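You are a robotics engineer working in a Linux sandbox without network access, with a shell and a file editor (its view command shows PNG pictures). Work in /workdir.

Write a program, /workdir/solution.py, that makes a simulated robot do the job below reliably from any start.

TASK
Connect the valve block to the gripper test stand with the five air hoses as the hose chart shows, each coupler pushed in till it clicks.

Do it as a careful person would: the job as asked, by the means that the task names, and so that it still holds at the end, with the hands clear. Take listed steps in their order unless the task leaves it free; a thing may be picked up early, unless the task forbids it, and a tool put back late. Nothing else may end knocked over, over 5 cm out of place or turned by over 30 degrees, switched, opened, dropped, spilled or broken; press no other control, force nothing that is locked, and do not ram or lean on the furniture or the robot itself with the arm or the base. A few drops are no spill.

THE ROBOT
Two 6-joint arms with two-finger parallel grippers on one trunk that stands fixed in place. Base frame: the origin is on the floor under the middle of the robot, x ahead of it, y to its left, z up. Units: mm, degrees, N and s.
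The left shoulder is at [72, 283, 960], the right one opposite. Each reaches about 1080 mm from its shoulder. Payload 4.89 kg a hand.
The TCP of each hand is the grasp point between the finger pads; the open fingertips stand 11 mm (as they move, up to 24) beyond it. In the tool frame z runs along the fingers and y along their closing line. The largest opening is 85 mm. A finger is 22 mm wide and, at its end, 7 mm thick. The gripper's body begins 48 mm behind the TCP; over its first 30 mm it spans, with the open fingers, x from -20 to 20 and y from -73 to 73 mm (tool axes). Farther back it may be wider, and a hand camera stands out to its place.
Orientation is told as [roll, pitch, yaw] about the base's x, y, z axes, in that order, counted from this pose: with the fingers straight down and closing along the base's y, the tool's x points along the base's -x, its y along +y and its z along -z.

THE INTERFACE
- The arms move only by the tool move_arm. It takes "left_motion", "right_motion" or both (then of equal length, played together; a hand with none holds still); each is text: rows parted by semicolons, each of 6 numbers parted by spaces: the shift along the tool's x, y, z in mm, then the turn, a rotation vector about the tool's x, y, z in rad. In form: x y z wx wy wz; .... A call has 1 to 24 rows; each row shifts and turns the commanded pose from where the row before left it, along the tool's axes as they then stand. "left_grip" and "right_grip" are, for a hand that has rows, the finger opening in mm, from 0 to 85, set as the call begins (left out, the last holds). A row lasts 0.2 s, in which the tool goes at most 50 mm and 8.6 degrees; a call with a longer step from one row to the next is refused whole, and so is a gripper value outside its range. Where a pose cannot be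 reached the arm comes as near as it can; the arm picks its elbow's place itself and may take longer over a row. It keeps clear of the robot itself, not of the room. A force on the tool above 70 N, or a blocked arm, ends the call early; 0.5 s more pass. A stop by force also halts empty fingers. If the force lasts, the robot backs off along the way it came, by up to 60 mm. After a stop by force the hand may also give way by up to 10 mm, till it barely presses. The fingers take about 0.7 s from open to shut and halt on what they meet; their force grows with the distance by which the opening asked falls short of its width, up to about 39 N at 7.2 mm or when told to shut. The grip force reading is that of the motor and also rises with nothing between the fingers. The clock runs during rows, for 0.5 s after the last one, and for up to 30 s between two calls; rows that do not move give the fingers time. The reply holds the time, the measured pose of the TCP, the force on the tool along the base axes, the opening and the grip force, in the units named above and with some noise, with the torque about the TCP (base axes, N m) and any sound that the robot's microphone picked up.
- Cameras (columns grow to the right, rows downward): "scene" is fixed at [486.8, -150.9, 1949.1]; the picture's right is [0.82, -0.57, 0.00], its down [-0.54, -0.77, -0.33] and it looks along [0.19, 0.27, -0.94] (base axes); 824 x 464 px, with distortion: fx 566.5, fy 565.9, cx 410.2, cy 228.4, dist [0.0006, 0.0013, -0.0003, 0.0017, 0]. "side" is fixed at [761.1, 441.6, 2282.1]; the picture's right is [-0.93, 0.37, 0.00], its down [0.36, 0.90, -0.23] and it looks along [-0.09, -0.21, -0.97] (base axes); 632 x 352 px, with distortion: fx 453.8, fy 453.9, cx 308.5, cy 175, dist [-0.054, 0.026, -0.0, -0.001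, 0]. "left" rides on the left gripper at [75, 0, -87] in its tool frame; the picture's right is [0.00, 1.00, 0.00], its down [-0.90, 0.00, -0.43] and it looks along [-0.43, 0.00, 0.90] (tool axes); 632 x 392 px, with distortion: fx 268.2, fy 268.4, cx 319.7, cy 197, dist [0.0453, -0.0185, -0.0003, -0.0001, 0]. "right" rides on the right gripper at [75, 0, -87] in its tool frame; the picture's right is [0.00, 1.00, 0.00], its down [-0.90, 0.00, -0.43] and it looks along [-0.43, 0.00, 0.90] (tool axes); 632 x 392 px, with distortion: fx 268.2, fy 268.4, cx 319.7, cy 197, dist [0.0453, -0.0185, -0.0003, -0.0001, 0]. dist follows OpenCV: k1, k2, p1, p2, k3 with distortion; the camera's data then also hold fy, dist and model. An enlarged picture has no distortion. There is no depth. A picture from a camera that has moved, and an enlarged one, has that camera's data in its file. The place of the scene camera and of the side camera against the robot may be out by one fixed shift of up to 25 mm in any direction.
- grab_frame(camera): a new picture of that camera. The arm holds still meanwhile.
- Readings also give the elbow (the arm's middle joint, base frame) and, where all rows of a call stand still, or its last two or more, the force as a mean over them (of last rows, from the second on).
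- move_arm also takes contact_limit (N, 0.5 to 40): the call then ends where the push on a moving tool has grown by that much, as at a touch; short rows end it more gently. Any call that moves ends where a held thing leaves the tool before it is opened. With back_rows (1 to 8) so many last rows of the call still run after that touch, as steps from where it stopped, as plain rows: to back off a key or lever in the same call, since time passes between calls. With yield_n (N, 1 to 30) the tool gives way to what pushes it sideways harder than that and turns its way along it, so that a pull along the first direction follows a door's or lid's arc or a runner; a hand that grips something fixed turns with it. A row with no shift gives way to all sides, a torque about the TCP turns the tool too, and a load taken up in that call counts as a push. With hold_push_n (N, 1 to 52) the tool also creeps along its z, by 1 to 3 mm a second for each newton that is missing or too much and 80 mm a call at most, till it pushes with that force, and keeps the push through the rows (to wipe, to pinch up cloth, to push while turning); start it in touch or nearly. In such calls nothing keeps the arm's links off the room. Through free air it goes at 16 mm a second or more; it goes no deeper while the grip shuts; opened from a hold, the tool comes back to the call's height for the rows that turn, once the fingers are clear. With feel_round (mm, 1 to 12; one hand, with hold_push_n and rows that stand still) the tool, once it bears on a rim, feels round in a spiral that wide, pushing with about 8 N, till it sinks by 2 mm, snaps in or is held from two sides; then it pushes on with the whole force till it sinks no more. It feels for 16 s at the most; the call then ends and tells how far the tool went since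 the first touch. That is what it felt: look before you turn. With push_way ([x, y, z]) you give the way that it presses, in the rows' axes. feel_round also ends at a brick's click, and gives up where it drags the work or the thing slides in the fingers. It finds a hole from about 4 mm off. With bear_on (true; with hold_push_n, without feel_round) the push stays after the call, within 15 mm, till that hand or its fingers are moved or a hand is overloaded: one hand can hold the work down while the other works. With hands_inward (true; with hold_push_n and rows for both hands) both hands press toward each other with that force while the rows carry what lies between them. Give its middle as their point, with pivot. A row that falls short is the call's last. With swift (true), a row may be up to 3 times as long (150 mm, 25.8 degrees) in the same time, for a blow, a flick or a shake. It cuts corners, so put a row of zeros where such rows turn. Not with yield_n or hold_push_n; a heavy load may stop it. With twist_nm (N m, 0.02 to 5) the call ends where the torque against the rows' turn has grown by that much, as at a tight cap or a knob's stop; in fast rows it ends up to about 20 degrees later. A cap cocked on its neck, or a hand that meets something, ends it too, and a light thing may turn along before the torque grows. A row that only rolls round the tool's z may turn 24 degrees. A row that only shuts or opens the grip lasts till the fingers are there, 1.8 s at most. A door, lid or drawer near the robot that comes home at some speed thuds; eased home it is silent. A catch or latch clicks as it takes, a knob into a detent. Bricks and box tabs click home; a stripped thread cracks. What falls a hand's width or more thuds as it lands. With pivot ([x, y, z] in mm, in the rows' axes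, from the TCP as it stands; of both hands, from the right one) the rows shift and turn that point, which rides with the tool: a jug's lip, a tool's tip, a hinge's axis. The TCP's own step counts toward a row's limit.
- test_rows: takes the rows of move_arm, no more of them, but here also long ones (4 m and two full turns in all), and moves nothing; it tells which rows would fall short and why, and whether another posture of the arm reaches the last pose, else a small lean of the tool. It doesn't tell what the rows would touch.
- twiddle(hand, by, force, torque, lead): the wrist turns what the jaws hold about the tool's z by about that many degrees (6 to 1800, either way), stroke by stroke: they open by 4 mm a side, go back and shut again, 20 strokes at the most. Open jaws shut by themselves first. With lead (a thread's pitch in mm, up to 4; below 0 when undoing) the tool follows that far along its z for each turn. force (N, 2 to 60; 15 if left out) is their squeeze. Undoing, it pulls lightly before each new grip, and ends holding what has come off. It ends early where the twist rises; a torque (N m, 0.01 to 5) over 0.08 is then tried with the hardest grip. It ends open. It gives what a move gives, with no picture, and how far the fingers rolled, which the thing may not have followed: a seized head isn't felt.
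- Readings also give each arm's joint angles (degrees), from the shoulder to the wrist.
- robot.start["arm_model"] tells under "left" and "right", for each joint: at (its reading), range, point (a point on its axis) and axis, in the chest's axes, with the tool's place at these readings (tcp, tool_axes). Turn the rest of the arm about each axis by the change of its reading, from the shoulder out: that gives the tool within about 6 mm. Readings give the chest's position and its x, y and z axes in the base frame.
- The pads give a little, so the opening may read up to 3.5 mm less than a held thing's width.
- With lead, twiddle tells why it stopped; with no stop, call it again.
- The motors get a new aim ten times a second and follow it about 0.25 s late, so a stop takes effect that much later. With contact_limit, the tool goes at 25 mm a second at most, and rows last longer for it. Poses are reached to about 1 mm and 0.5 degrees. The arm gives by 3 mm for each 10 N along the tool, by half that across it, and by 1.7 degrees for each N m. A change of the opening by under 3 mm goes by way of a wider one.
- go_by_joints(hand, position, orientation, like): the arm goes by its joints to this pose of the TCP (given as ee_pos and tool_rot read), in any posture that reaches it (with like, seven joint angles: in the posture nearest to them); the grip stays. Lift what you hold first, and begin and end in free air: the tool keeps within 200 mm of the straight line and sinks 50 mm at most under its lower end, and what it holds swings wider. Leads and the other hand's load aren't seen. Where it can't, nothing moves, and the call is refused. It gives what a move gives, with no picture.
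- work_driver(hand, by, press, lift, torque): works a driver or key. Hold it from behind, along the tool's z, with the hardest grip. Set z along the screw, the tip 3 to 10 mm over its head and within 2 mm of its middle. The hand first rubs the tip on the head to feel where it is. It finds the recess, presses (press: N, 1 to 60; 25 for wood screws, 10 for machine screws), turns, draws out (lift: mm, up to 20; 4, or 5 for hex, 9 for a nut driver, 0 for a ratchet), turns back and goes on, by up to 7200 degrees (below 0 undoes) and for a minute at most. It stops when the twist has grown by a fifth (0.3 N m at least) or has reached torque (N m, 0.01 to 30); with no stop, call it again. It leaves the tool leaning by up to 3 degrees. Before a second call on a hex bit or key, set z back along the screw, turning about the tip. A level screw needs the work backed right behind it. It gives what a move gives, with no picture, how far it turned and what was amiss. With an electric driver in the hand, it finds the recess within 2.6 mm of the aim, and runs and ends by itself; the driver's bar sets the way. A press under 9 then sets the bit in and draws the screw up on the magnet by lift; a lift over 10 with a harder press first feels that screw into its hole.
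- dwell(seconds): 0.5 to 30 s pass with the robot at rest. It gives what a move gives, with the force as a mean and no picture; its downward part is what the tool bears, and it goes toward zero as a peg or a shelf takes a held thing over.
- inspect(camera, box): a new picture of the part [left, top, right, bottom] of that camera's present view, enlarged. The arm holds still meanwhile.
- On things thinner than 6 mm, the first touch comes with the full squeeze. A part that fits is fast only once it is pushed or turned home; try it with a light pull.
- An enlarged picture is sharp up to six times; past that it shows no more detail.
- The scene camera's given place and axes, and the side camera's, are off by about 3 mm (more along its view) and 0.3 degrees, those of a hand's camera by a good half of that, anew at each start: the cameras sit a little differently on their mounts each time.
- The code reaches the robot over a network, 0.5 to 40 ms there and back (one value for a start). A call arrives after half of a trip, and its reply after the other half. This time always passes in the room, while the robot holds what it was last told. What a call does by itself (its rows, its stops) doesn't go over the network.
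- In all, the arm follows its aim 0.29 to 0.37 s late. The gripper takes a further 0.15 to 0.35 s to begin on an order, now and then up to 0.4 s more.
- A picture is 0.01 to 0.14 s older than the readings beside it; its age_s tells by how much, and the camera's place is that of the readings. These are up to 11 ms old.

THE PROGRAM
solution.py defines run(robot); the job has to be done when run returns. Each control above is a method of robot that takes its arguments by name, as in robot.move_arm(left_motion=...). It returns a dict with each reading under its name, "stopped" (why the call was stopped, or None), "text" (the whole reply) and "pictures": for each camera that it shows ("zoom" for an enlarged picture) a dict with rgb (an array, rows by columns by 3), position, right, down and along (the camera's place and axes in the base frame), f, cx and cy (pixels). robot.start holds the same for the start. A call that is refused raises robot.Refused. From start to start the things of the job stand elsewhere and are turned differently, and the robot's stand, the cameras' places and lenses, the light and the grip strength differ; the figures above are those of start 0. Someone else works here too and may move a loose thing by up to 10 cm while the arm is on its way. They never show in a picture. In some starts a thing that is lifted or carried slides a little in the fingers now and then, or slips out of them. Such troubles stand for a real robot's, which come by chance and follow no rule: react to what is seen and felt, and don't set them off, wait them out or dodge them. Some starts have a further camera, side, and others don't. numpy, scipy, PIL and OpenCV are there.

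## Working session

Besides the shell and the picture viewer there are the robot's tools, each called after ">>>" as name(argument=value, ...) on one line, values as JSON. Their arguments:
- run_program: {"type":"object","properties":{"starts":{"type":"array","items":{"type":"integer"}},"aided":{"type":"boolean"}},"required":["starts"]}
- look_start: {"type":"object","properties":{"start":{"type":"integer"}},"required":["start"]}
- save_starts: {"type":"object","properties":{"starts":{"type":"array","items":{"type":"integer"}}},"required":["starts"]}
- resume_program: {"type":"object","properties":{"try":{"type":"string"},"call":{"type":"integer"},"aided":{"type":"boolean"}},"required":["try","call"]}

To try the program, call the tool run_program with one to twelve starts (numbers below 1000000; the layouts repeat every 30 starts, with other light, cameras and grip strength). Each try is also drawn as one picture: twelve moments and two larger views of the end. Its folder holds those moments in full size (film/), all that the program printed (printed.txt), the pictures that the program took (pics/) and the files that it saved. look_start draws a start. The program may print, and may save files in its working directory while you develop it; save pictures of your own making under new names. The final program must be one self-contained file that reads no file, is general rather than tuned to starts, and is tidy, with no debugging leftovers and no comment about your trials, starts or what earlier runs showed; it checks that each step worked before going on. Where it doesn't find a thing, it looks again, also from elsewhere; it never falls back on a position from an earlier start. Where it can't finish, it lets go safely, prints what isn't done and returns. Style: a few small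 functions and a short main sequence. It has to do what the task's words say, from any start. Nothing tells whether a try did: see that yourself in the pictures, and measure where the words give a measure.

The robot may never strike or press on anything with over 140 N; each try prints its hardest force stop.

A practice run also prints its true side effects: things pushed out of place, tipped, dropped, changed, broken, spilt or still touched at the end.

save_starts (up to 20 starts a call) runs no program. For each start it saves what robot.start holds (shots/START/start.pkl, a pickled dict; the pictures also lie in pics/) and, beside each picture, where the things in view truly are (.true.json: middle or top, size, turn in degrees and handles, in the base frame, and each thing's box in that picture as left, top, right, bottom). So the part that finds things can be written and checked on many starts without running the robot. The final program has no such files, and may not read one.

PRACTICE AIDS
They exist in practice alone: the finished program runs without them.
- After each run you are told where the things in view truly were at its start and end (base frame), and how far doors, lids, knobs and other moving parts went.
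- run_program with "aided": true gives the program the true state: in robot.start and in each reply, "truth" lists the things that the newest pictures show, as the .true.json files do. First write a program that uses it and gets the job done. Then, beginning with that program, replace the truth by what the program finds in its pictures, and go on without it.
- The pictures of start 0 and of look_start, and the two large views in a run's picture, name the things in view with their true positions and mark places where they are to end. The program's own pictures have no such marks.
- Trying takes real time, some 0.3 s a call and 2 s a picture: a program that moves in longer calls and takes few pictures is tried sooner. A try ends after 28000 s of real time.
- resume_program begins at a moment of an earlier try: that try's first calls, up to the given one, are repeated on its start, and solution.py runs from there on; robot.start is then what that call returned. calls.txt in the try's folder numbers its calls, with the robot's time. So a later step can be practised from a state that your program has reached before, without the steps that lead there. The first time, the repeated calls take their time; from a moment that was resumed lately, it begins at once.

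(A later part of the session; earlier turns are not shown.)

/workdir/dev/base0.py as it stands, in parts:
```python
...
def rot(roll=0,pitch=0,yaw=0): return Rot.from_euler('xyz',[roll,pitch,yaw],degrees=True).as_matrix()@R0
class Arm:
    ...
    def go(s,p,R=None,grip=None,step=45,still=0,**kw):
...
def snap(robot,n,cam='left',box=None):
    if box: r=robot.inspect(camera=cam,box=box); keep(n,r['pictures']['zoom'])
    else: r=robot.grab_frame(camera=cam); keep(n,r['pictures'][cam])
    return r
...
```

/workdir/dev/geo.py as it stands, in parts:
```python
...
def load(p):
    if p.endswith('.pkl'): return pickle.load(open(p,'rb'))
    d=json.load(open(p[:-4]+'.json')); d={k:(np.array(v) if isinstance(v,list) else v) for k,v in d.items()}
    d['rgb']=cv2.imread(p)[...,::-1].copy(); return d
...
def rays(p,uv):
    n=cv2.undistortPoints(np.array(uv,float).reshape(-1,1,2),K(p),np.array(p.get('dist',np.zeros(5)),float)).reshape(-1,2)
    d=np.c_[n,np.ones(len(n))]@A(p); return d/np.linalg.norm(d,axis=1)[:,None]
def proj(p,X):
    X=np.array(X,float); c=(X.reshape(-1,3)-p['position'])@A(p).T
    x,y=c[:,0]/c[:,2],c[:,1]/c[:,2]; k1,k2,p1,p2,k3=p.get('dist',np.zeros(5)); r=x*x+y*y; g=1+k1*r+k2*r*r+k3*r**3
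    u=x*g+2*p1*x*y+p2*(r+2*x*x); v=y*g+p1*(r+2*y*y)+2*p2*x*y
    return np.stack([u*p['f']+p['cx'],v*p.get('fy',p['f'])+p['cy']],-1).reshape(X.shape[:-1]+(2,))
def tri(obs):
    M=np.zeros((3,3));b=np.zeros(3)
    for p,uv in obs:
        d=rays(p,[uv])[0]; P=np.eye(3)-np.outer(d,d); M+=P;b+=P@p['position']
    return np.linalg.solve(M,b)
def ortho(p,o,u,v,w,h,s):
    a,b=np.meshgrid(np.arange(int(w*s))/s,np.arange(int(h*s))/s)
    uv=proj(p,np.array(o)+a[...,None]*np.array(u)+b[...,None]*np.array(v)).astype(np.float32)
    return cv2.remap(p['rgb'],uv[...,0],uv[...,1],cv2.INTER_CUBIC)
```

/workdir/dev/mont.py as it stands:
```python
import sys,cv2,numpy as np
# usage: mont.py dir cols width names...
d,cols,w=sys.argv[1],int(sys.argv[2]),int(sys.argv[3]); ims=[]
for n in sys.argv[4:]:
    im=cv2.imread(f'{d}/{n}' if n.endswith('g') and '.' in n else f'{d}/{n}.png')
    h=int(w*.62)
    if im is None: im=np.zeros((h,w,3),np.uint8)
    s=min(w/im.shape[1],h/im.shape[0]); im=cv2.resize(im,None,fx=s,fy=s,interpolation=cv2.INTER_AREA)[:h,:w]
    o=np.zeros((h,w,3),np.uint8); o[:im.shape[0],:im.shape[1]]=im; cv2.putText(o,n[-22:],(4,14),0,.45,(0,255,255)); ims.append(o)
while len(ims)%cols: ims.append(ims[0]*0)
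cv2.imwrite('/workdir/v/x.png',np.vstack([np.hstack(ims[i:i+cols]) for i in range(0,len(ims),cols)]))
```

```bash
cd /workdir; D=$(ls -d runs/* | tail -1); tail -n +6 $D/printed.txt | sed 's/go left \[[^]]*\] ->//' | cut -c1-110;  python3 dev/mont.py $D 4 470 r1 r2 l1 l2 p0a p1a p2a p3a p0b p1b p2b p3b l3
```

```text
PICK p0 6 0
 [747.5 281.8 936.8] [0.1, -6.0, 7.1] f [-0.3 -1.2  0.2] w 21.9 None t 12.0 1.8s [] 0.0
 [744.5 282.  885.1] [0.0, -6.1, 7.1] f [ 0.  -0.6  0.2] w 21.9 [0.36, 0.15, 0.1] t 13.9 2.3s [] 0.1
 [744.5 281.9 885.3] [0.0, -6.1, 7.1] f [ 0.6 -0.1  0.3] w 13.9 [0.09, -0.1, 0.43] t 15.4 1.9s [] 41.9
 [744.5 281.9 885.3] [0.0, -6.1, 7.1] f [ 0.7 -0.1  0.4] w 13.9 [0.14, -0.23, 0.73] t 17.9 2.9s [] 42.2
 [743.8 281.2 910.1] [0.0, -6.1, 7.1] f [-0.1 -0.1 -1.5] w 13.9 None t 19.2 3.9s [] 41.8
    [array([-2.2,  0.3, 19.4])]
 [743.9 281.1 910.2] [0.0, -6.1, 7.1] f [ 0.5  0.1 -0.7] w 13.9 [-0.13, 0.01, -0.21] t 24.1 4.8s [] 41.6
 [743.9 281.1 910.2] [0.0, -6.1, 7.1] f [-0.1 -0.6  0.4] w 13.9 [-0.01, 0.06, -0.21] t 29.0 5.7s [] 41.3
    [array([-2.1,  0.4, 19.5])]
 [744.  280.3 888.2] [0.0, -6.1, 7.1] f [ 0.5  0.1 -0.5] w 13.9 None t 30.3 2.4s [] 41.6
 [744.1 280.4 888.2] [0.0, -6.1, 7.1] f [ 0.2 -0.3 -0.6] w 22.7 [0.06, 0.06, 0.06] t 31.6 2.4s [] 0.0
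 [743.6 281.4 944. ] [0.0, -6.1, 7.1] f [-0.7  0.2 -0.5] w 22.7 None t 32.7 0.9s [] 0.0
PICK p1 6 5
 [787.8 140.5 934.2] [4.9, -5.9, -1.5] f [-0.4 -0.5  0.7] w 22.7 None t 34.5 1.5s [] 0.1
 [786.2 142.2 886.3] [4.8, -5.9, -1.5] f [0.1 0.4 3.2] w 22.7 [-0.7, 0.3, 2.26] t 36.4 1.5s [] 0.0
 [786.3 142.  886.3] [4.8, -5.9, -1.5] f [-0.7 -0.4  3. ] w 14.2 [-0.43, -0.13, 2.59] t 37.9 2.3s [] 41.6
 [786.3 142.2 886.3] [4.9, -5.9, -1.5] f [-0.1  0.2  2.9] w 14.2 [0.05, -0.14, 2.64] t 40.4 2.6s [] 42.0
 [787.5 141.5 911. ] [4.8, -5.9, -1.5] f [-0.7  0.5 -0.2] w 14.2 None t 41.7 2.6s [] 41.6
    [array([-4.4, -0.1, 20.6])]
 [787.5 141.6 911.1] [4.8, -5.9, -1.5] f [ 0.1 -0.9 -0.3] w 14.2 [0.04, -0.11, -0.15] t 46.6 4.3s [] 41.5
 [787.5 141.6 911.1] [4.8, -5.9, -1.5] f [0.2 0.  1. ] w 14.2 [-0.1, 0.04, -0.14] t 51.5 4.9s [] 41.5
    [array([-5.4, -0.1, 20.8])]
 [786.5 142.1 889. ] [4.8, -5.9, -1.5] f [-0.2  0.2 -0.7] w 14.2 None t 52.8 2.0s [] 41.8
 [786.4 142.1 889.2] [4.8, -5.9, -1.5] f [0.5 0.4 0.5] w 22.2 [0.24, 0.1, -0.19] t 54.1 1.3s [] 0.0
 [786.5 142.3 945.9] [4.8, -5.9, -1.5] f [ 0.2 -0.5  0.5] w 22.2 None t 55.2 1.0s [] 0.1
PICK p2 6 10
 [726.    5.9 937.1] [10.2, -6.1, 17.2] f [-0.9  0.3  0.8] w 22.2 None t 56.9 1.5s [] 0.0
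 [726.    5.8 887.5] [10.2, -6.0, 17.2] f [-1.   0.7  0.7] w 22.2 [-0.43, 0.09, 0.89] t 58.8 2.2s [] 0.1
 [726.9   5.5 887.7] [10.2, -6.0, 17.2] f [-0.1  0.7  0.9] w 13.2 [-0.06, 0.2, 0.55] t 60.0 1.9s [] 41.5
 [726.9   5.5 887.7] [10.2, -6.0, 17.2] f [-0.8 -0.2 -0.1] w 13.2 [0.14, 0.27, 1.08] t 62.5 2.8s [] 42.3
 [726.6   5.1 912.1] [10.2, -6.0, 17.2] f [-0.5 -0.7  0.3] w 13.2 None t 63.8 3.1s [] 41.9
    [array([-2.8,  0.7, 22. ])]
 [726.6   5.  912.2] [10.2, -6.0, 17.2] f [-0.8  0.2 -0.6] w 13.2 [0.05, -0.04, -0.22] t 68.8 5.0s [] 41.6
 [726.6   5.  912.2] [10.2, -6.0, 17.2] f [ 0.5 -0.5 -0.5] w 13.2 [-0.09, -0.09, -0.18] t 73.6 4.8s [] 41.9
    [array([-3.7,  0.5, 22.2])]
 [726.6   5.1 889.2] [10.2, -6.0, 17.2] f [0.2 0.1 0.3] w 13.2 None t 75.0 2.5s [] 41.8
 [726.6   5.  889.3] [10.2, -6.0, 17.2] f [ 0.6 -0.2  0.4] w 21.7 [0.01, 0.19, -0.04] t 76.4 2.0s [] 0.1
 [727.3   4.9 946.7] [10.1, -6.0, 17.2] f [-0.9 -0.1  0.2] w 21.7 None t 77.5 0.8s [] 0.1
 [699.7 419.5 960.4] [10.0, -6.0, 17.2] f [ 0.7  0.2 -0.4] w 21.7 None t 80.2 2.2s [] 0.1
PICK p3 6 15
 [776.  419.9 936.3] [14.9, -5.7, -7.4] f [ 0.5 -0.3 -0.3] w 21.7 None t 81.9 1.8s [] 0.0
 [776.1 419.7 888. ] [14.9, -5.8, -7.3] f [-0.5  0.1  3. ] w 21.7 [-0.29, 0.21, 2.39] t 83.8 1.4s [] 0.0
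 [776.4 419.8 887.8] [15.0, -5.8, -7.3] f [0.2 1.2 3.5] w 13.3 [-0.49, 0.23, 3.85] t 85.2 1.5s [] 41.9
 [776.4 419.8 887.8] [15.0, -5.8, -7.3] f [0.4 0.3 4.4] w 13.3 [-0.1, 0.3, 3.81] t 87.7 2.9s [] 41.9
 [776.  420.1 911.7] [14.9, -5.8, -7.3] f [ 0.5  0.4 -0.4] w 13.3 None t 89.0 2.2s [] 42.0
    [array([-4.1, -0.2, 23. ])]
 [776.1 420.3 911.8] [14.9, -5.8, -7.3] f [-0.5 -0.2  0.6] w 13.3 [0.05, -0.04, -0.21] t 94.0 3.7s [] 41.8
 [776.1 420.3 911.8] [14.9, -5.8, -7.3] f [ 0.   0.2 -0.6] w 13.3 [0.05, -0.05, -0.04] t 98.8 4.0s [] 42.2
    [array([-3.9,  0.6, 23.2])]
 [776.2 420.1 890.7] [14.9, -5.8, -7.3] f [ 0.8 -0.4 -0.3] w 13.3 None t 100.1 1.8s [] 42.0
 [776.2 420.1 890.6] [14.9, -5.8, -7.3] f [-0.8  0.3  1.3] w 22.6 [0.04, 0.12, -0.21] t 101.9 1.9s [] 0.1
 [775.9 419.2 946.9] [14.9, -5.8, -7.3] f [-0.5  0.5  0.9] w 22.6 None t 103.0 0.7s [] 0.1
 [ 551.7  347.5 1097.7] [15.2, -5.9, -7.6] f [-0.3 -0.2  0. ] w 22.6 None t 105.1 1.2s [] 0.0
go right [ 560 -133 1150] -> [ 560.5 -132.9 1149.7] [-0.3, -10.0, 0.0] f [ 0.6  0.1 -0.3] w 85.2 None t 107.5 
```

View /workdir/v/x.png

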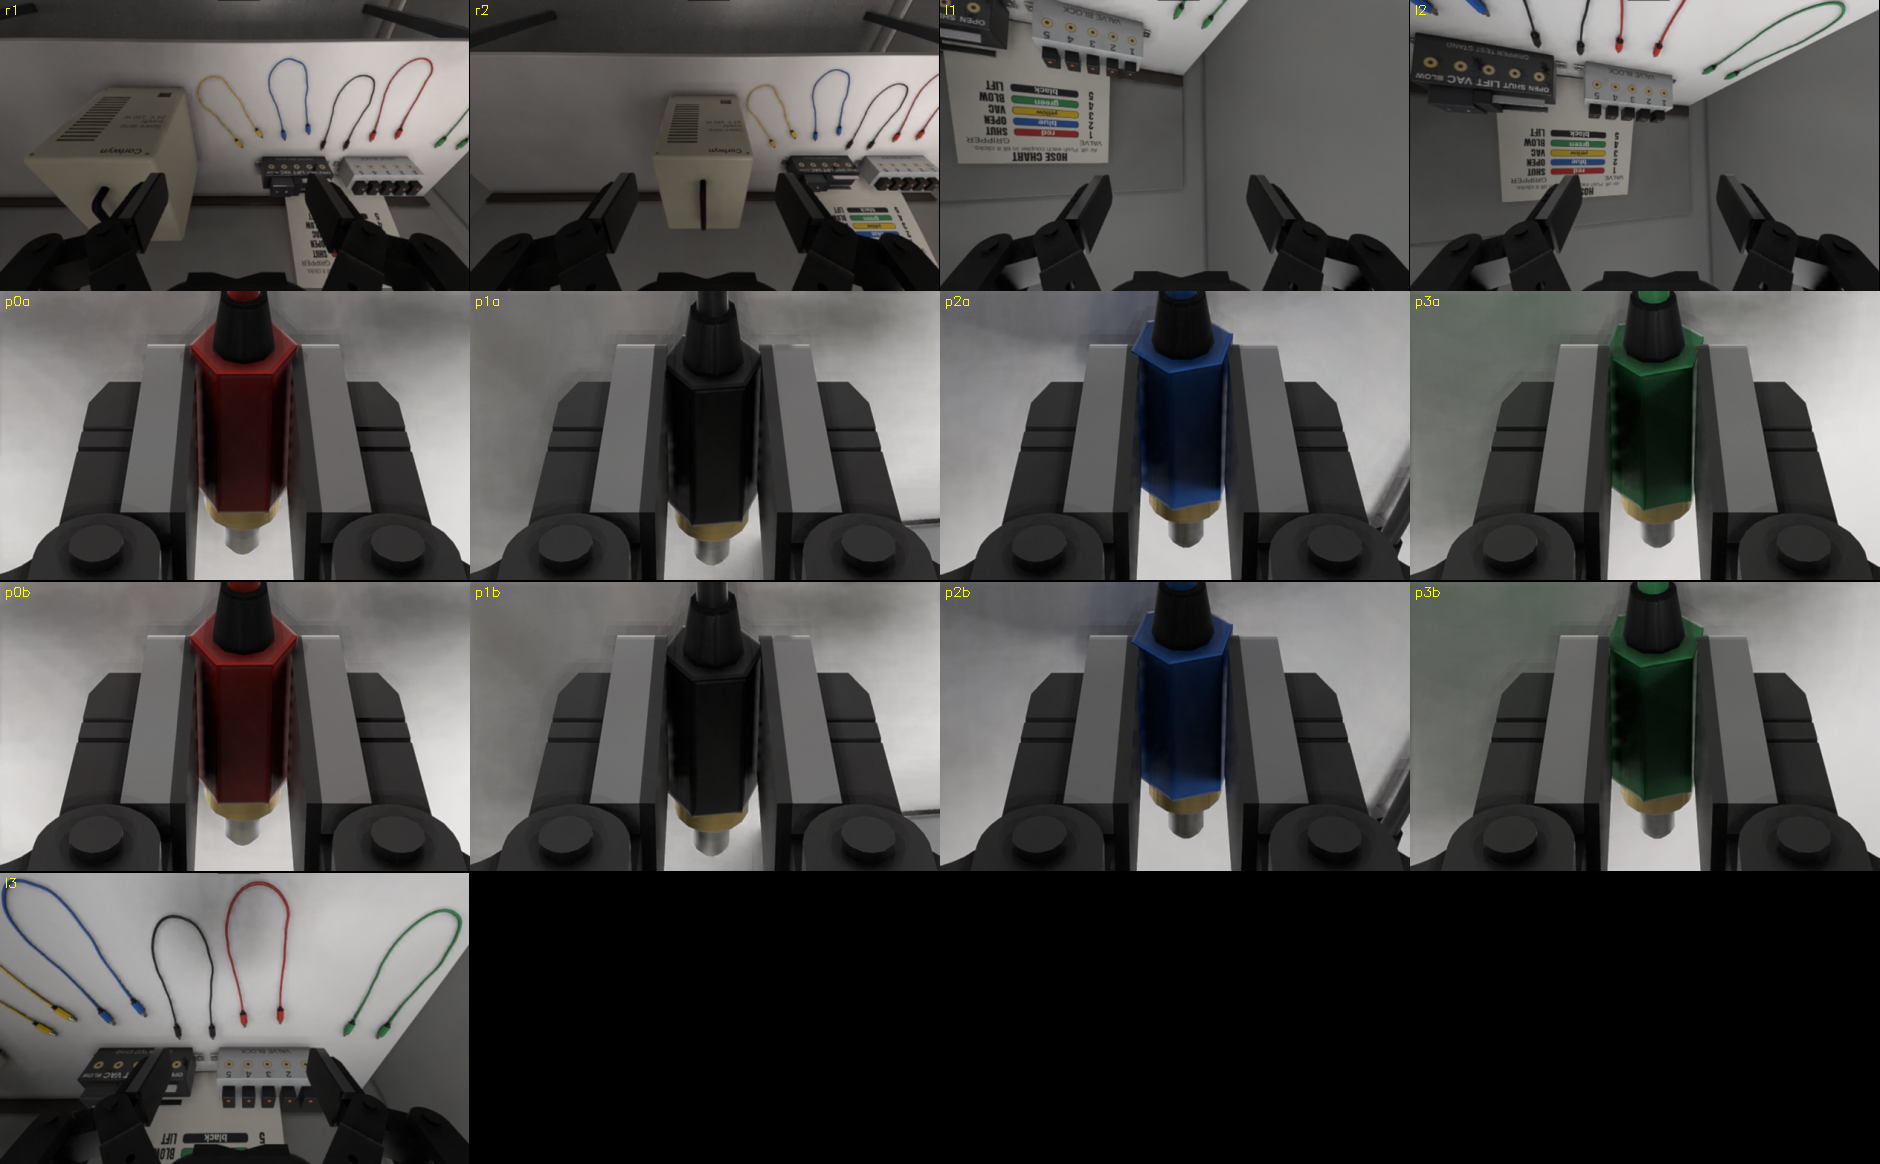

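```bash
cd /workdir; python3 - <<'E'
import sys; sys.path.insert(0,'dev')
from geo import *
np.set_printoptions(precision=0,suppress=True)
D='runs/008_start1/'
P={n:load(D+n+'.pkl') for n in 'r1 r2 l1 l2 l3'.split()}
k=632/470
def inter(p1,u1,p2,u2):
    a,b=rays(p1,[u1])[0],rays(p2,[u2])[0]
    t=np.linalg.solve(np.c_[a[:2],-b[:2]],(p2['position']-p1['position'])[:2]); return p1['position']+t[0]*a
print('wall corner',inter(P['l1'],(265*k,130*k),P['l2'],(298*k,130*k)))
def onz(p,uv,z): d=rays(p,[uv])[0]; return p['position']+d*(z-p['position'][2])/d[2]
print('table left edge',onz(P['l1'],(243*k,75*k),860),onz(P['l1'],(308*k,0),860),'front',onz(P['r1'],(100*k,40*k),860),onz(P['r1'],(400*k,42*k),860))
print('box top corners',tri([(P['r1'],(170*k,162*k)),(P['r2'],(283*k,155*k))]),tri([(P['r1'],(25*k,160*k)),(P['r2'],(183*k,155*k))]),tri([(P['r1'],(185*k,240*k)),(P['r2'],(270*k,227*k))]))
print('box foot',onz(P['r1'],(182*k,88*k),866),onz(P['r1'],(197*k,172*k),866))
s=load('shots/1000/pics/000_scene.png'); t=load('shots/0/pics/000_scene.png'); print(s['position'],s['rgb'].shape)
D='runs/003_start0/'
P={n:load(D+n+'.pkl') for n in 'a az v vz g gz c cz d'.split()}
rows=[]
for n in ('d','a'):
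    a=ortho(P[n],[845,360,1020],[0,-1,0],[0,0,-1],580,170,3)
    for i in range(0,170,10): cv2.line(a,(0,i*3),(20,i*3),(255,255,0)); cv2.putText(a,str(1020-i),(22,i*3+4),0,.4,(255,255,0))
    for i in range(0,580,20): cv2.line(a,(i*3,0),(i*3,10),(255,255,0)); cv2.putText(a,str(360-i),(i*3-10,22),0,.4,(255,255,0))
    rows.append(np.clip(a*1.5,0,255).astype(np.uint8))
cv2.imwrite('v/x.png',np.vstack(rows)[...,::-1])
E
```

```text
wall corner [1083.  645. 1056.]
table left edge [1075.  553.  860.] [722. 551. 860.] front [ 494. -498.  860.] [499. 153. 860.]
box top corners [ 637. -324. 1083.] [ 600. -527. 1117.] [ 880. -331. 1115.]
box foot [ 598. -340.  866.] [ 910. -345.  866.]
[  658. -1005.  2264.] (464, 824, 3)
```

View /workdir/v/x.png

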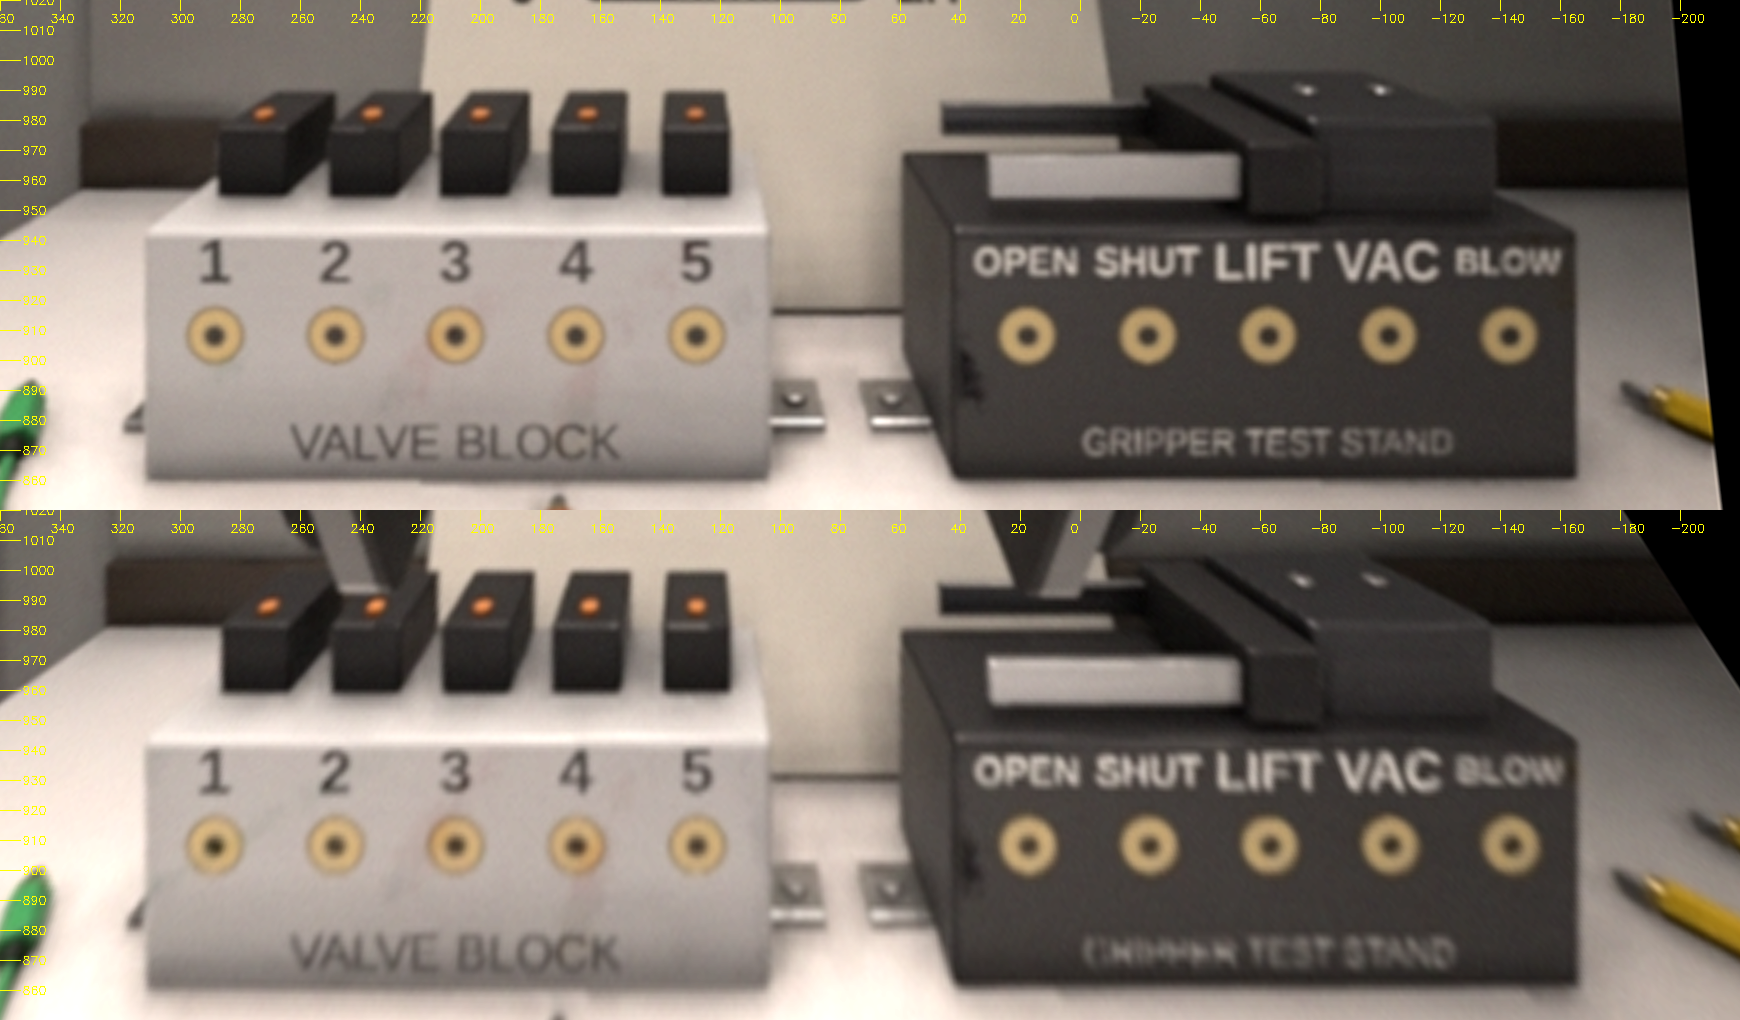

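```bash
cd /workdir; cat dev/base0.py | sed "s/^            print('go'.*$/            pass/" > solution.py; cat >> solution.py <<'E'
def run(robot):
    L,Rr=Arm(robot,'left'),Arm(robot,'right')
    Rr.go([440,-250,1280],grip=85)
    L.go([600,130,1120],rot(0,-45,0),still=2); snap(robot,'front'); snap(robot,'rig',box=[130,30,510,265]); snap(robot,'chart',box=[180,190,460,364])
    L.go([660,330,1180],rot(0,5,0),still=2); snap(robot,'t0')
    L.go([660,80,1180],rot(0,5,0),still=2); snap(robot,'t1')
    L.go([450,350,1230],rot(0,0,0))
    Rr.go([660,-150,1180],rot(0,5,0),still=2); snap(robot,'t2','right')
    Rr.go([520,-300,1290],rot(0,-10,0),still=2); snap(robot,'box','right')
E
```

```text
(no output)
```

>>> run_program(starts=[0,1,2,3,4,5,6,7,8,9,10,11])

```text
start 0: the program ran to its end; ended at 15 s after 14 calls; force stops 0; side effects: none; picture: runs/009_start0/film.png
truly, at the start (base frame, mm): green air hose middle [739.0, 338.0, 863.0]; green coupler middle [830.0, 435.0, 866.0], turned -59.0 degrees; green coupler middle [867.0, 373.0, 866.0], turned -59.0 degrees; red air hose middle [678.0, 173.0, 863.0]; red coupler middle [794.0, 240.0, 866.0], turned -74.0 degrees; red coupler middle [810.0, 171.0, 866.0], turned -83.0 degrees; black air hose middle [667.0, 88.0, 864.0]; black coupler middle [799.0, 99.0, 866.0], turned -99.0 degrees; black coupler middle [786.0, 28.0, 866.0], turned -103.0 degrees; blue air hose middle [549.0, -38.0, 862.0]; blue coupler middle [672.0, 13.0, 866.0], turned -83.0 degrees; blue coupler middle [681.0, -59.0, 866.0], turned -83.0 degrees; yellow air hose middle [761.0, -315.0, 863.0]; yellow coupler middle [865.0, -232.0, 866.0], turned -67.0 degrees; yellow coupler middle [893.0, -298.0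, 866.0], turned -67.0 degrees
truly, at the end (base frame, mm): green air hose middle [739.0, 338.0, 863.0]; green coupler middle [830.0, 435.0, 866.0], turned -59.0 degrees; green coupler middle [867.0, 373.0, 866.0], turned -59.0 degrees; red air hose middle [678.0, 173.0, 863.0]; red coupler middle [794.0, 240.0, 866.0], turned -74.0 degrees; red coupler middle [810.0, 171.0, 866.0], turned -83.0 degrees; black air hose middle [667.0, 88.0, 864.0]; black coupler middle [799.0, 99.0, 866.0], turned -99.0 degrees; black coupler middle [786.0, 28.0, 866.0], turned -103.0 degrees; blue air hose middle [549.0, -38.0, 862.0]; blue coupler middle [672.0, 13.0, 866.0], turned -83.0 degrees; blue coupler middle [681.0, -59.0, 866.0], turned -83.0 degrees; yellow air hose middle [761.0, -315.0, 863.0]; yellow coupler middle [865.0, -232.0, 866.0], turned -67.0 degrees; yellow coupler middle [893.0, -298.0, 866.0], turned -67.0 degrees; beige lamp supply middle [740.0, -480.0, 1015.0], turned -90.0 degrees

start 1: the program ran to its end; ended at 16 s after 14 calls; force stops 0; side effects: none; picture: runs/009_start1/film.png
truly, at the start (base frame, mm): green air hose middle [660.0, 475.0, 863.0]; green coupler middle [791.0, 498.0, 866.0], turned -96.0 degrees; green coupler middle [783.0, 426.0, 866.0], turned -96.0 degrees; red air hose middle [626.0, 230.0, 863.0]; red coupler middle [749.0, 282.0, 866.0], turned -83.0 degrees; red coupler middle [758.0, 210.0, 866.0], turned -83.0 degrees; black air hose middle [665.0, 110.0, 863.0]; black coupler middle [793.0, 144.0, 866.0], turned -91.0 degrees; black coupler middle [793.0, 72.0, 866.0], turned -91.0 degrees; blue air hose middle [620.0, -62.0, 863.0]; blue coupler middle [731.0, 12.0, 866.0],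 turned -72.0 degrees; blue coupler middle [753.0, -57.0, 866.0], turned -72.0 degrees; yellow air hose middle [658.0, -233.0, 863.0]; yellow coupler middle [745.0, -133.0, 866.0], turned -57.0 degrees; yellow coupler middle [785.0, -193.0, 866.0], turned -57.0 degrees
truly, at the end (base frame, mm): green air hose middle [660.0, 475.0, 863.0]; green coupler middle [791.0, 498.0, 866.0], turned -96.0 degrees; green coupler middle [783.0, 426.0, 866.0], turned -96.0 degrees; red air hose middle [626.0, 230.0, 863.0]; red coupler middle [749.0, 282.0, 866.0], turned -83.0 degrees; red coupler middle [758.0, 210.0, 866.0], turned -83.0 degrees; black air hose middle [665.0, 110.0, 863.0]; black coupler middle [793.0, 144.0, 866.0], turned -91.0 degrees; black coupler middle [793.0, 72.0, 866.0], turned -91.0 degrees; blue air hose middle [620.0, -62.0, 863.0]; blue coupler middle [731.0, 12.0, 866.0], turned -72.0 degrees; blue coupler middle [753.0, -57.0, 866.0], turned -72.0 degrees; yellow air hose middle [658.0, -233.0, 863.0]; yellow coupler middle [745.0, -133.0, 866.0], turned -57.0 degrees; yellow coupler middle [785.0, -193.0, 866.0], turned -57.0 degrees; beige lamp supply middle [740.0, -430.0, 1015.0], turned -90.0 degrees

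start 2: the program ran to its end; ended at 16 s after 14 calls; force stops 0; side effects: none; picture: runs/009_start2/film.png
truly, at the start (base frame, mm): green air hose middle [568.0, 445.0, 863.0]; green coupler middle [701.0, 455.0, 866.0], turned -102.0 degrees; green coupler middle [686.0, 384.0, 866.0], turned -102.0 degrees; red air hose middle [567.0, 256.0, 863.0]; red coupler middle [695.0, 287.0, 866.0], turned -89.0 degrees; red coupler middle [695.0, 221.0, 866.0], turned -93.0 degrees; black air hose middle [586.0, 153.0, 863.0]; black coupler middle [717.0, 177.0, 866.0], turned -88.0 degrees; black coupler middle [709.0, 108.0, 866.0], turned -97.0 degrees; blue air hose middle [539.0, -6.0, 863.0]; blue coupler middle [671.0, 8.0, 866.0], turned -100.0 degrees; blue coupler middle [658.0, -63.0, 866.0], turned -100.0 degrees; yellow air hose middle [498.0, -210.0, 862.0]; yellow coupler middle [612.0, -141.0, 866.0], turned -74.0 degrees; yellow coupler middle [632.0, -210.0, 866.0], turned -74.0 degrees
truly, at the end (base frame, mm): green air hose middle [568.0, 445.0, 863.0]; green coupler middle [701.0, 455.0, 866.0], turned -102.0 degrees; green coupler middle [686.0, 384.0, 866.0], turned -102.0 degrees; red air hose middle [567.0, 256.0, 863.0]; red coupler middle [695.0, 287.0, 866.0], turned -89.0 degrees; red coupler middle [695.0, 221.0, 866.0], turned -93.0 degrees; black air hose middle [586.0, 153.0, 863.0]; black coupler middle [717.0, 177.0, 866.0], turned -88.0 degrees; black coupler middle [709.0, 108.0, 866.0], turned -97.0 degrees; blue air hose middle [539.0, -6.0, 863.0]; blue coupler middle [671.0, 8.0, 866.0], turned -100.0 degrees; blue coupler middle [658.0, -63.0, 866.0], turned -100.0 degrees; yellow air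 hose middle [498.0, -210.0, 862.0]; yellow coupler middle [612.0, -141.0, 866.0], turned -74.0 degrees; yellow coupler middle [632.0, -210.0, 866.0], turned -74.0 degrees; beige lamp supply middle [690.0, -430.0, 1015.0], turned -90.0 degrees

start 3: the program ran to its end; ended at 15 s after 14 calls; force stops 0; side effects: none; picture: runs/009_start3/film.png
truly, at the start (base frame, mm): green air hose middle [572.0, 310.0, 863.0]; green coupler middle [668.0, 403.0, 866.0], turned -62.0 degrees; green coupler middle [702.0, 339.0, 866.0], turned -62.0 degrees; red air hose middle [658.0, 183.0, 863.0]; red coupler middle [762.0, 265.0, 866.0], turned -67.0 degrees; red coupler middle [790.0, 199.0, 866.0], turned -67.0 degrees; black air hose middle [628.0, 73.0, 863.0]; black coupler middle [755.0, 111.0, 866.0], turned -89.0 degrees; black coupler middle [757.0, 39.0, 866.0], turned -89.0 degrees; blue air hose middle [619.0, -128.0, 863.0]; blue coupler middle [735.0, -64.0, 866.0], turned -77.0 degrees; blue coupler middle [751.0, -134.0, 866.0], turned -77.0 degrees; yellow air hose middle [556.0, -289.0, 863.0]; yellow coupler middle [650.0, -195.0, 866.0], turned -60.0 degrees; yellow coupler middle [686.0, -257.0, 866.0], turned -60.0 degrees
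truly, at the end (base frame, mm): green air hose middle [572.0, 310.0, 863.0]; green coupler middle [668.0, 403.0, 866.0], turned -62.0 degrees; green coupler middle [702.0, 339.0, 866.0], turned -62.0 degrees; red air hose middle [658.0, 183.0, 863.0]; red coupler middle [762.0, 265.0, 866.0], turned -67.0 degrees; red coupler middle [790.0, 199.0, 866.0], turned -67.0 degrees; black air hose middle [628.0, 73.0, 863.0]; black coupler middle [755.0, 111.0, 866.0], turned -89.0 degrees; black coupler middle [757.0, 39.0, 866.0], turned -89.0 degrees; blue air hose middle [619.0, -128.0, 863.0]; blue coupler middle [735.0, -64.0, 866.0], turned -77.0 degrees; blue coupler middle [751.0, -134.0, 866.0], turned -77.0 degrees; yellow air hose middle [556.0, -289.0, 863.0]; yellow coupler middle [650.0, -195.0, 866.0], turned -60.0 degrees; yellow coupler middle [686.0, -257.0, 866.0], turned -60.0 degrees; beige lamp supply middle [740.0, -480.0, 1015.0], turned -90.0 degrees

start 4: the program ran to its end; ended at 16 s after 14 calls; force stops 0; side effects: none; picture: runs/009_start4/film.png
truly, at the start (base frame, mm): green air hose middle [630.0, 370.0, 863.0]; green coupler middle [742.0, 442.0, 866.0], turned -73.0 degrees; green coupler middle [763.0, 373.0, 866.0], turned -73.0 degrees; red air hose middle [658.0, 221.0, 863.0]; red coupler middle [790.0, 233.0, 866.0], turned -100.0 degrees; red coupler middle [778.0, 162.0, 866.0], turned -100.0 degrees; black air hose middle [680.0, 74.0, 863.0]; black coupler middle [813.0, 67.0, 866.0], turned -109.0 degrees; black coupler middle [790.0, -1.0, 866.0], turned -109.0 degrees; blue air hose middle [670.0, -98.0, 863.0]; blue coupler middle [798.0, -62.0, 866.0], turned -90.0 degrees; blue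 coupler middle [798.0, -134.0, 866.0], turned -90.0 degrees; yellow air hose middle [547.0, -262.0, 862.0]; yellow coupler middle [669.0, -210.0, 866.0], turned -82.0 degrees; yellow coupler middle [679.0, -281.0, 866.0], turned -82.0 degrees
truly, at the end (base frame, mm): green air hose middle [630.0, 370.0, 863.0]; green coupler middle [742.0, 442.0, 866.0], turned -73.0 degrees; green coupler middle [763.0, 373.0, 866.0], turned -73.0 degrees; red air hose middle [658.0, 221.0, 863.0]; red coupler middle [790.0, 233.0, 866.0], turned -100.0 degrees; red coupler middle [778.0, 162.0, 866.0], turned -100.0 degrees; black air hose middle [680.0, 74.0, 863.0]; black coupler middle [813.0, 67.0, 866.0], turned -109.0 degrees; black coupler middle [790.0, -1.0, 866.0], turned -109.0 degrees; blue air hose middle [670.0, -98.0, 863.0]; blue coupler middle [798.0, -62.0, 866.0], turned -90.0 degrees; blue coupler middle [798.0, -134.0, 866.0], turned -90.0 degrees; yellow air hose middle [547.0, -262.0, 862.0]; yellow coupler middle [669.0, -210.0, 866.0], turned -82.0 degrees; yellow coupler middle [679.0, -281.0, 866.0], turned -82.0 degrees; beige lamp supply middle [740.0, -480.0, 1015.0], turned -90.0 degrees

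start 5: the program ran to its end; ended at 15 s after 14 calls; force stops 0; side effects: none; picture: runs/009_start5/film.png
truly, at the start (base frame, mm): green air hose middle [707.0, 370.0, 863.0]; green coupler middle [819.0, 441.0, 866.0], turned -73.0 degrees; green coupler middle [840.0, 372.0, 866.0], turned -73.0 degrees; red air hose middle [658.0, 201.0, 863.0]; red coupler middle [790.0, 219.0, 866.0], turned -97.0 degrees; red coupler middle [780.0, 148.0, 866.0], turned -97.0 degrees; black air hose middle [650.0, 16.0, 863.0]; black coupler middle [762.0, 88.0, 866.0], turned -73.0 degrees; black coupler middle [783.0, 20.0, 866.0], turned -73.0 degrees; blue air hose middle [621.0, -103.0, 863.0]; blue coupler middle [754.0, -72.0, 866.0], turned -92.0 degrees; blue coupler middle [744.0, -145.0, 866.0], turned -89.0 degrees; yellow air hose middle [545.0, -191.0, 862.0]; yellow coupler middle [677.0, -160.0, 866.0], turned -91.0 degrees; yellow coupler middle [669.0, -224.0, 866.0], turned -90.0 degrees
truly, at the end (base frame, mm): green air hose middle [707.0, 370.0, 863.0]; green coupler middle [819.0, 441.0, 866.0], turned -73.0 degrees; green coupler middle [840.0, 372.0, 866.0], turned -73.0 degrees; red air hose middle [658.0, 201.0, 863.0]; red coupler middle [790.0, 219.0, 866.0], turned -97.0 degrees; red coupler middle [780.0, 148.0, 866.0], turned -97.0 degrees; black air hose middle [650.0, 16.0, 863.0]; black coupler middle [762.0, 88.0, 866.0], turned -73.0 degrees; black coupler middle [783.0, 20.0, 866.0], turned -73.0 degrees; blue air hose middle [621.0, -103.0, 863.0]; blue coupler middle [754.0, -72.0, 866.0], turned -92.0 degrees; blue coupler middle [744.0, -145.0, 866.0], turned -89.0 degrees; yellow air hose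 middle [545.0, -191.0, 862.0]; yellow coupler middle [677.0, -160.0, 866.0], turned -91.0 degrees; yellow coupler middle [669.0, -224.0, 866.0], turned -90.0 degrees; beige lamp supply middle [740.0, -480.0, 1015.0], turned -90.0 degrees

start 6: the program ran to its end; ended at 16 s after 14 calls; force stops 0; side effects: none; picture: runs/009_start6/film.png
truly, at the start (base frame, mm): green air hose middle [547.0, 497.0, 863.0]; green coupler middle [672.0, 452.0, 866.0], turned -125.0 degrees; green coupler middle [631.0, 393.0, 866.0], turned -125.0 degrees; red air hose middle [573.0, 263.0, 863.0]; red coupler middle [697.0, 309.0, 866.0], turned -89.0 degrees; red coupler middle [704.0, 237.0, 866.0], turned -85.0 degrees; black air hose middle [477.0, 266.0, 862.0]; black coupler middle [604.0, 257.0, 866.0], turned -112.0 degrees; black coupler middle [590.0, 191.0, 866.0], turned -105.0 degrees; blue air hose middle [551.0, 51.0, 863.0]; blue coupler middle [683.0, 35.0, 866.0], turned -113.0 degrees; blue coupler middle [655.0, -31.0, 866.0], turned -113.0 degrees; yellow air hose middle [675.0, -218.0, 863.0]; yellow coupler middle [795.0, -161.0, 866.0], turned -80.0 degrees; yellow coupler middle [807.0, -232.0, 866.0], turned -80.0 degrees
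truly, at the end (base frame, mm): green air hose middle [547.0, 497.0, 863.0]; green coupler middle [672.0, 452.0, 866.0], turned -125.0 degrees; green coupler middle [631.0, 393.0, 866.0], turned -125.0 degrees; red air hose middle [573.0, 263.0, 863.0]; red coupler middle [697.0, 309.0, 866.0], turned -89.0 degrees; red coupler middle [704.0, 237.0, 866.0], turned -85.0 degrees; black air hose middle [477.0, 266.0, 862.0]; black coupler middle [604.0, 257.0, 866.0], turned -112.0 degrees; black coupler middle [590.0, 191.0, 866.0], turned -105.0 degrees; blue air hose middle [551.0, 51.0, 863.0]; blue coupler middle [683.0, 35.0, 866.0], turned -113.0 degrees; blue coupler middle [655.0, -31.0, 866.0], turned -113.0 degrees; yellow air hose middle [675.0, -218.0, 863.0]; yellow coupler middle [795.0, -161.0, 866.0], turned -80.0 degrees; yellow coupler middle [807.0, -232.0, 866.0], turned -80.0 degrees; beige lamp supply middle [690.0, -430.0, 1015.0], turned -90.0 degrees

start 7: the program ran to its end; ended at 17 s after 14 calls; force stops 0; side effects: none; picture: runs/009_start7/film.png
truly, at the start (base frame, mm): green air hose middle [574.0, 414.0, 863.0]; green coupler middle [687.0, 485.0, 866.0], turned -73.0 degrees; green coupler middle [708.0, 416.0, 866.0], turned -73.0 degrees; red air hose middle [630.0, 188.0, 864.0]; red coupler middle [749.0, 247.0, 866.0], turned -83.0 degrees; red coupler middle [763.0, 178.0, 866.0], turned -79.0 degrees; black air hose middle [670.0, 179.0, 863.0]; black coupler middle [804.0, 212.0, 866.0], turned -93.0 degrees; black coupler middle [790.0, 139.0, 866.0], turned -84.0 degrees; blue air hose middle [515.0, 68.0, 860.0]; blue coupler middle [646.0, 86.0, 866.0], turned -98.0 degrees; blue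 coupler middle [636.0, 15.0, 866.0], turned -98.0 degrees; yellow air hose middle [552.0, -122.0, 863.0]; yellow coupler middle [660.0, -45.0, 866.0], turned -70.0 degrees; yellow coupler middle [685.0, -112.0, 866.0], turned -70.0 degrees
truly, at the end (base frame, mm): green air hose middle [574.0, 414.0, 863.0]; green coupler middle [687.0, 485.0, 866.0], turned -73.0 degrees; green coupler middle [708.0, 416.0, 866.0], turned -73.0 degrees; red air hose middle [630.0, 188.0, 864.0]; red coupler middle [749.0, 247.0, 866.0], turned -83.0 degrees; red coupler middle [763.0, 178.0, 866.0], turned -79.0 degrees; black air hose middle [670.0, 179.0, 863.0]; black coupler middle [804.0, 212.0, 866.0], turned -93.0 degrees; black coupler middle [790.0, 139.0, 866.0], turned -84.0 degrees; blue air hose middle [515.0, 68.0, 860.0]; blue coupler middle [646.0, 86.0, 866.0], turned -98.0 degrees; blue coupler middle [636.0, 15.0, 866.0], turned -98.0 degrees; yellow air hose middle [552.0, -122.0, 863.0]; yellow coupler middle [660.0, -45.0, 866.0], turned -70.0 degrees; yellow coupler middle [685.0, -112.0, 866.0], turned -70.0 degrees; beige lamp supply middle [740.0, -380.0, 1015.0], turned -90.0 degrees

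start 8: the program ran to its end; ended at 16 s after 14 calls; force stops 0; side effects: none; picture: runs/009_start8/film.png
truly, at the start (base frame, mm): green air hose middle [711.0, 308.0, 863.0]; green coupler middle [809.0, 398.0, 866.0], turned -63.0 degrees; green coupler middle [841.0, 334.0, 866.0], turned -63.0 degrees; red air hose middle [671.0, 315.0, 865.0]; red coupler middle [800.0, 281.0, 866.0], turned -117.0 degrees; red coupler middle [764.0, 217.0, 866.0], turned -122.0 degrees; black air hose middle [670.0, 67.0, 863.0]; black coupler middle [799.0, 101.0, 866.0], turned -91.0 degrees; black coupler middle [798.0, 29.0, 866.0], turned -91.0 degrees; blue air hose middle [563.0, -108.0, 863.0]; blue coupler middle [665.0, -23.0, 866.0], turned -66.0 degrees; blue coupler middle [696.0, -89.0, 866.0], turned -66.0 degrees; yellow air hose middle [698.0, -117.0, 863.0]; yellow coupler middle [825.0, -157.0, 866.0], turned -122.0 degrees; yellow coupler middle [786.0, -218.0, 866.0], turned -122.0 degrees; beige lamp supply middle [740.0, -480.0, 1015.0], turned -90.0 degrees
truly, at the end (base frame, mm): green air hose middle [711.0, 308.0, 863.0]; green coupler middle [809.0, 398.0, 866.0], turned -63.0 degrees; green coupler middle [841.0, 334.0, 866.0], turned -63.0 degrees; red air hose middle [671.0, 315.0, 865.0]; red coupler middle [800.0, 281.0, 866.0], turned -117.0 degrees; red coupler middle [764.0, 217.0, 866.0], turned -122.0 degrees; black air hose middle [670.0, 67.0, 863.0]; black coupler middle [799.0, 101.0, 866.0], turned -91.0 degrees; black coupler middle [798.0, 29.0, 866.0], turned -91.0 degrees; blue air hose middle [563.0, -108.0, 863.0]; blue coupler middle [665.0, -23.0, 866.0], turned -66.0 degrees;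 blue coupler middle [696.0, -89.0, 866.0], turned -66.0 degrees; yellow air hose middle [698.0, -117.0, 863.0]; yellow coupler middle [825.0, -157.0, 866.0], turned -122.0 degrees; yellow coupler middle [786.0, -218.0, 866.0], turned -122.0 degrees; beige lamp supply middle [740.0, -480.0, 1015.0], turned -90.0 degrees

start 9: the program ran to its end; ended at 15 s after 14 calls; force stops 0; side effects: none; picture: runs/009_start9/film.png
truly, at the start (base frame, mm): green air hose middle [709.0, 412.0, 863.0]; green coupler middle [836.0, 452.0, 866.0], turned -88.0 degrees; green coupler middle [838.0, 380.0, 866.0], turned -88.0 degrees; red air hose middle [623.0, 225.0, 863.0]; red coupler middle [742.0, 284.0, 866.0], turned -79.0 degrees; red coupler middle [756.0, 213.0, 866.0], turned -79.0 degrees; black air hose middle [675.0, 18.0, 863.0]; black coupler middle [800.0, 68.0, 866.0], turned -90.0 degrees; black coupler middle [800.0, -4.0, 866.0], turned -90.0 degrees; blue air hose middle [527.0, 0.0, 862.0]; blue coupler middle [640.0, 72.0, 866.0], turned -73.0 degrees; blue coupler middle [660.0, 3.0, 866.0], turned -73.0 degrees; yellow air hose middle [666.0, -273.0, 863.0]; yellow coupler middle [747.0, -168.0, 866.0], turned -53.0 degrees; yellow coupler middle [790.0, -225.0, 866.0], turned -53.0 degrees
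truly, at the end (base frame, mm): green air hose middle [709.0, 412.0, 863.0]; green coupler middle [836.0, 452.0, 866.0], turned -88.0 degrees; green coupler middle [838.0, 380.0, 866.0], turned -88.0 degrees; red air hose middle [623.0, 225.0, 863.0]; red coupler middle [742.0, 284.0, 866.0], turned -79.0 degrees; red coupler middle [756.0, 213.0, 866.0], turned -79.0 degrees; black air hose middle [675.0, 18.0, 863.0]; black coupler middle [800.0, 68.0, 866.0], turned -90.0 degrees; black coupler middle [800.0, -4.0, 866.0], turned -90.0 degrees; blue air hose middle [527.0, 0.0, 862.0]; blue coupler middle [640.0, 72.0, 866.0], turned -73.0 degrees; blue coupler middle [660.0, 3.0, 866.0], turned -73.0 degrees; yellow air hose middle [666.0, -273.0, 863.0]; yellow coupler middle [747.0, -168.0, 866.0], turned -53.0 degrees; yellow coupler middle [790.0, -225.0, 866.0], turned -53.0 degrees; beige lamp supply middle [740.0, -480.0, 1015.0], turned -90.0 degrees

start 10: the program ran to its end; ended at 16 s after 14 calls; force stops 0; side effects: none; picture: runs/009_start10/film.png
truly, at the start (base frame, mm): green air hose middle [710.0, 429.0, 863.0]; green coupler middle [843.0, 419.0, 866.0], turned -110.0 degrees; green coupler middle [818.0, 351.0, 866.0], turned -110.0 degrees; red air hose middle [592.0, 211.0, 864.0]; red coupler middle [699.0, 291.0, 866.0], turned -69.0 degrees; red coupler middle [725.0, 224.0, 866.0], turned -69.0 degrees; black air hose middle [601.0, 132.0, 863.0]; black coupler middle [729.0, 93.0, 866.0], turned -123.0 degrees; black coupler middle [689.0, 33.0, 866.0], turned -123.0 degrees; blue air hose middle [556.0, -131.0, 863.0]; blue coupler middle [655.0, -42.0, 866.0], turned -64.0 degrees; blue coupler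 middle [687.0, -107.0, 866.0], turned -64.0 degrees; yellow air hose middle [642.0, -138.0, 867.0]; yellow coupler middle [771.0, -170.0, 866.0], turned -121.0 degrees; yellow coupler middle [734.0, -231.0, 866.0], turned -121.0 degrees
truly, at the end (base frame, mm): green air hose middle [710.0, 429.0, 863.0]; green coupler middle [843.0, 419.0, 866.0], turned -110.0 degrees; green coupler middle [818.0, 351.0, 866.0], turned -110.0 degrees; red air hose middle [592.0, 211.0, 864.0]; red coupler middle [699.0, 291.0, 866.0], turned -69.0 degrees; red coupler middle [725.0, 224.0, 866.0], turned -69.0 degrees; black air hose middle [601.0, 132.0, 863.0]; black coupler middle [729.0, 93.0, 866.0], turned -123.0 degrees; black coupler middle [689.0, 33.0, 866.0], turned -123.0 degrees; blue air hose middle [556.0, -131.0, 863.0]; blue coupler middle [655.0, -42.0, 866.0], turned -64.0 degrees; blue coupler middle [687.0, -107.0, 866.0], turned -64.0 degrees; yellow air hose middle [642.0, -138.0, 867.0]; yellow coupler middle [771.0, -170.0, 866.0], turned -121.0 degrees; yellow coupler middle [734.0, -231.0, 866.0], turned -121.0 degrees; beige lamp supply middle [690.0, -480.0, 1015.0], turned -90.0 degrees

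start 11: the program ran to its end; ended at 16 s after 14 calls; force stops 0; side effects: none; picture: runs/009_start11/film.png
truly, at the start (base frame, mm): green air hose middle [617.0, 485.0, 863.0]; green coupler middle [746.0, 519.0, 866.0], turned -91.0 degrees; green coupler middle [745.0, 447.0, 866.0], turned -91.0 degrees; red air hose middle [664.0, 281.0, 863.0]; red coupler middle [777.0, 352.0, 866.0], turned -73.0 degrees; red coupler middle [797.0, 283.0, 866.0], turned -73.0 degrees; black air hose middle [626.0, 133.0, 863.0]; black coupler middle [747.0, 187.0, 866.0], turned -81.0 degrees; black coupler middle [758.0, 116.0, 866.0], turned -81.0 degrees; blue air hose middle [676.0, -29.0, 863.0]; blue coupler middle [765.0, 70.0, 866.0], turned -58.0 degrees; blue coupler middle [804.0, 9.0, 866.0], turned -58.0 degrees; yellow air hose middle [524.0, -83.0, 861.0]; yellow coupler middle [657.0, -65.0, 866.0], turned -98.0 degrees; yellow coupler middle [645.0, -136.0, 866.0], turned -98.0 degrees
truly, at the end (base frame, mm): green air hose middle [617.0, 485.0, 863.0]; green coupler middle [746.0, 519.0, 866.0], turned -91.0 degrees; green coupler middle [745.0, 447.0, 866.0], turned -91.0 degrees; red air hose middle [664.0, 281.0, 863.0]; red coupler middle [777.0, 352.0, 866.0], turned -73.0 degrees; red coupler middle [797.0, 283.0, 866.0], turned -73.0 degrees; black air hose middle [626.0, 133.0, 863.0]; black coupler middle [747.0, 187.0, 866.0], turned -81.0 degrees; black coupler middle [758.0, 116.0, 866.0], turned -81.0 degrees; blue air hose middle [676.0, -29.0, 863.0]; blue coupler middle [765.0, 70.0, 866.0], turned -58.0 degrees; blue coupler middle [804.0, 9.0, 866.0], turned -58.0 degrees; yellow air hose middle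 [524.0, -83.0, 861.0]; yellow coupler middle [657.0, -65.0, 866.0], turned -98.0 degrees; yellow coupler middle [645.0, -136.0, 866.0], turned -98.0 degrees; beige lamp supply middle [740.0, -380.0, 1015.0], turned -90.0 degrees
```

```bash
cd /workdir; ls runs
```

```text
003_start0
004_start0
005_start0
006_start1
007_start0
008_start1
009_start0
009_start1
009_start10
009_start11
009_start2
009_start3
009_start4
009_start5
009_start6
009_start7
009_start8
009_start9
```

```bash
cd /workdir; python3 dev/mont.py runs 4 470 009_start0/{front,rig,chart,box,t0,t1,t2} 009_start7/{t1,front,rig,chart,box} 009_start10/{t0,t1,t2,box}
```

```text
(no output)
```

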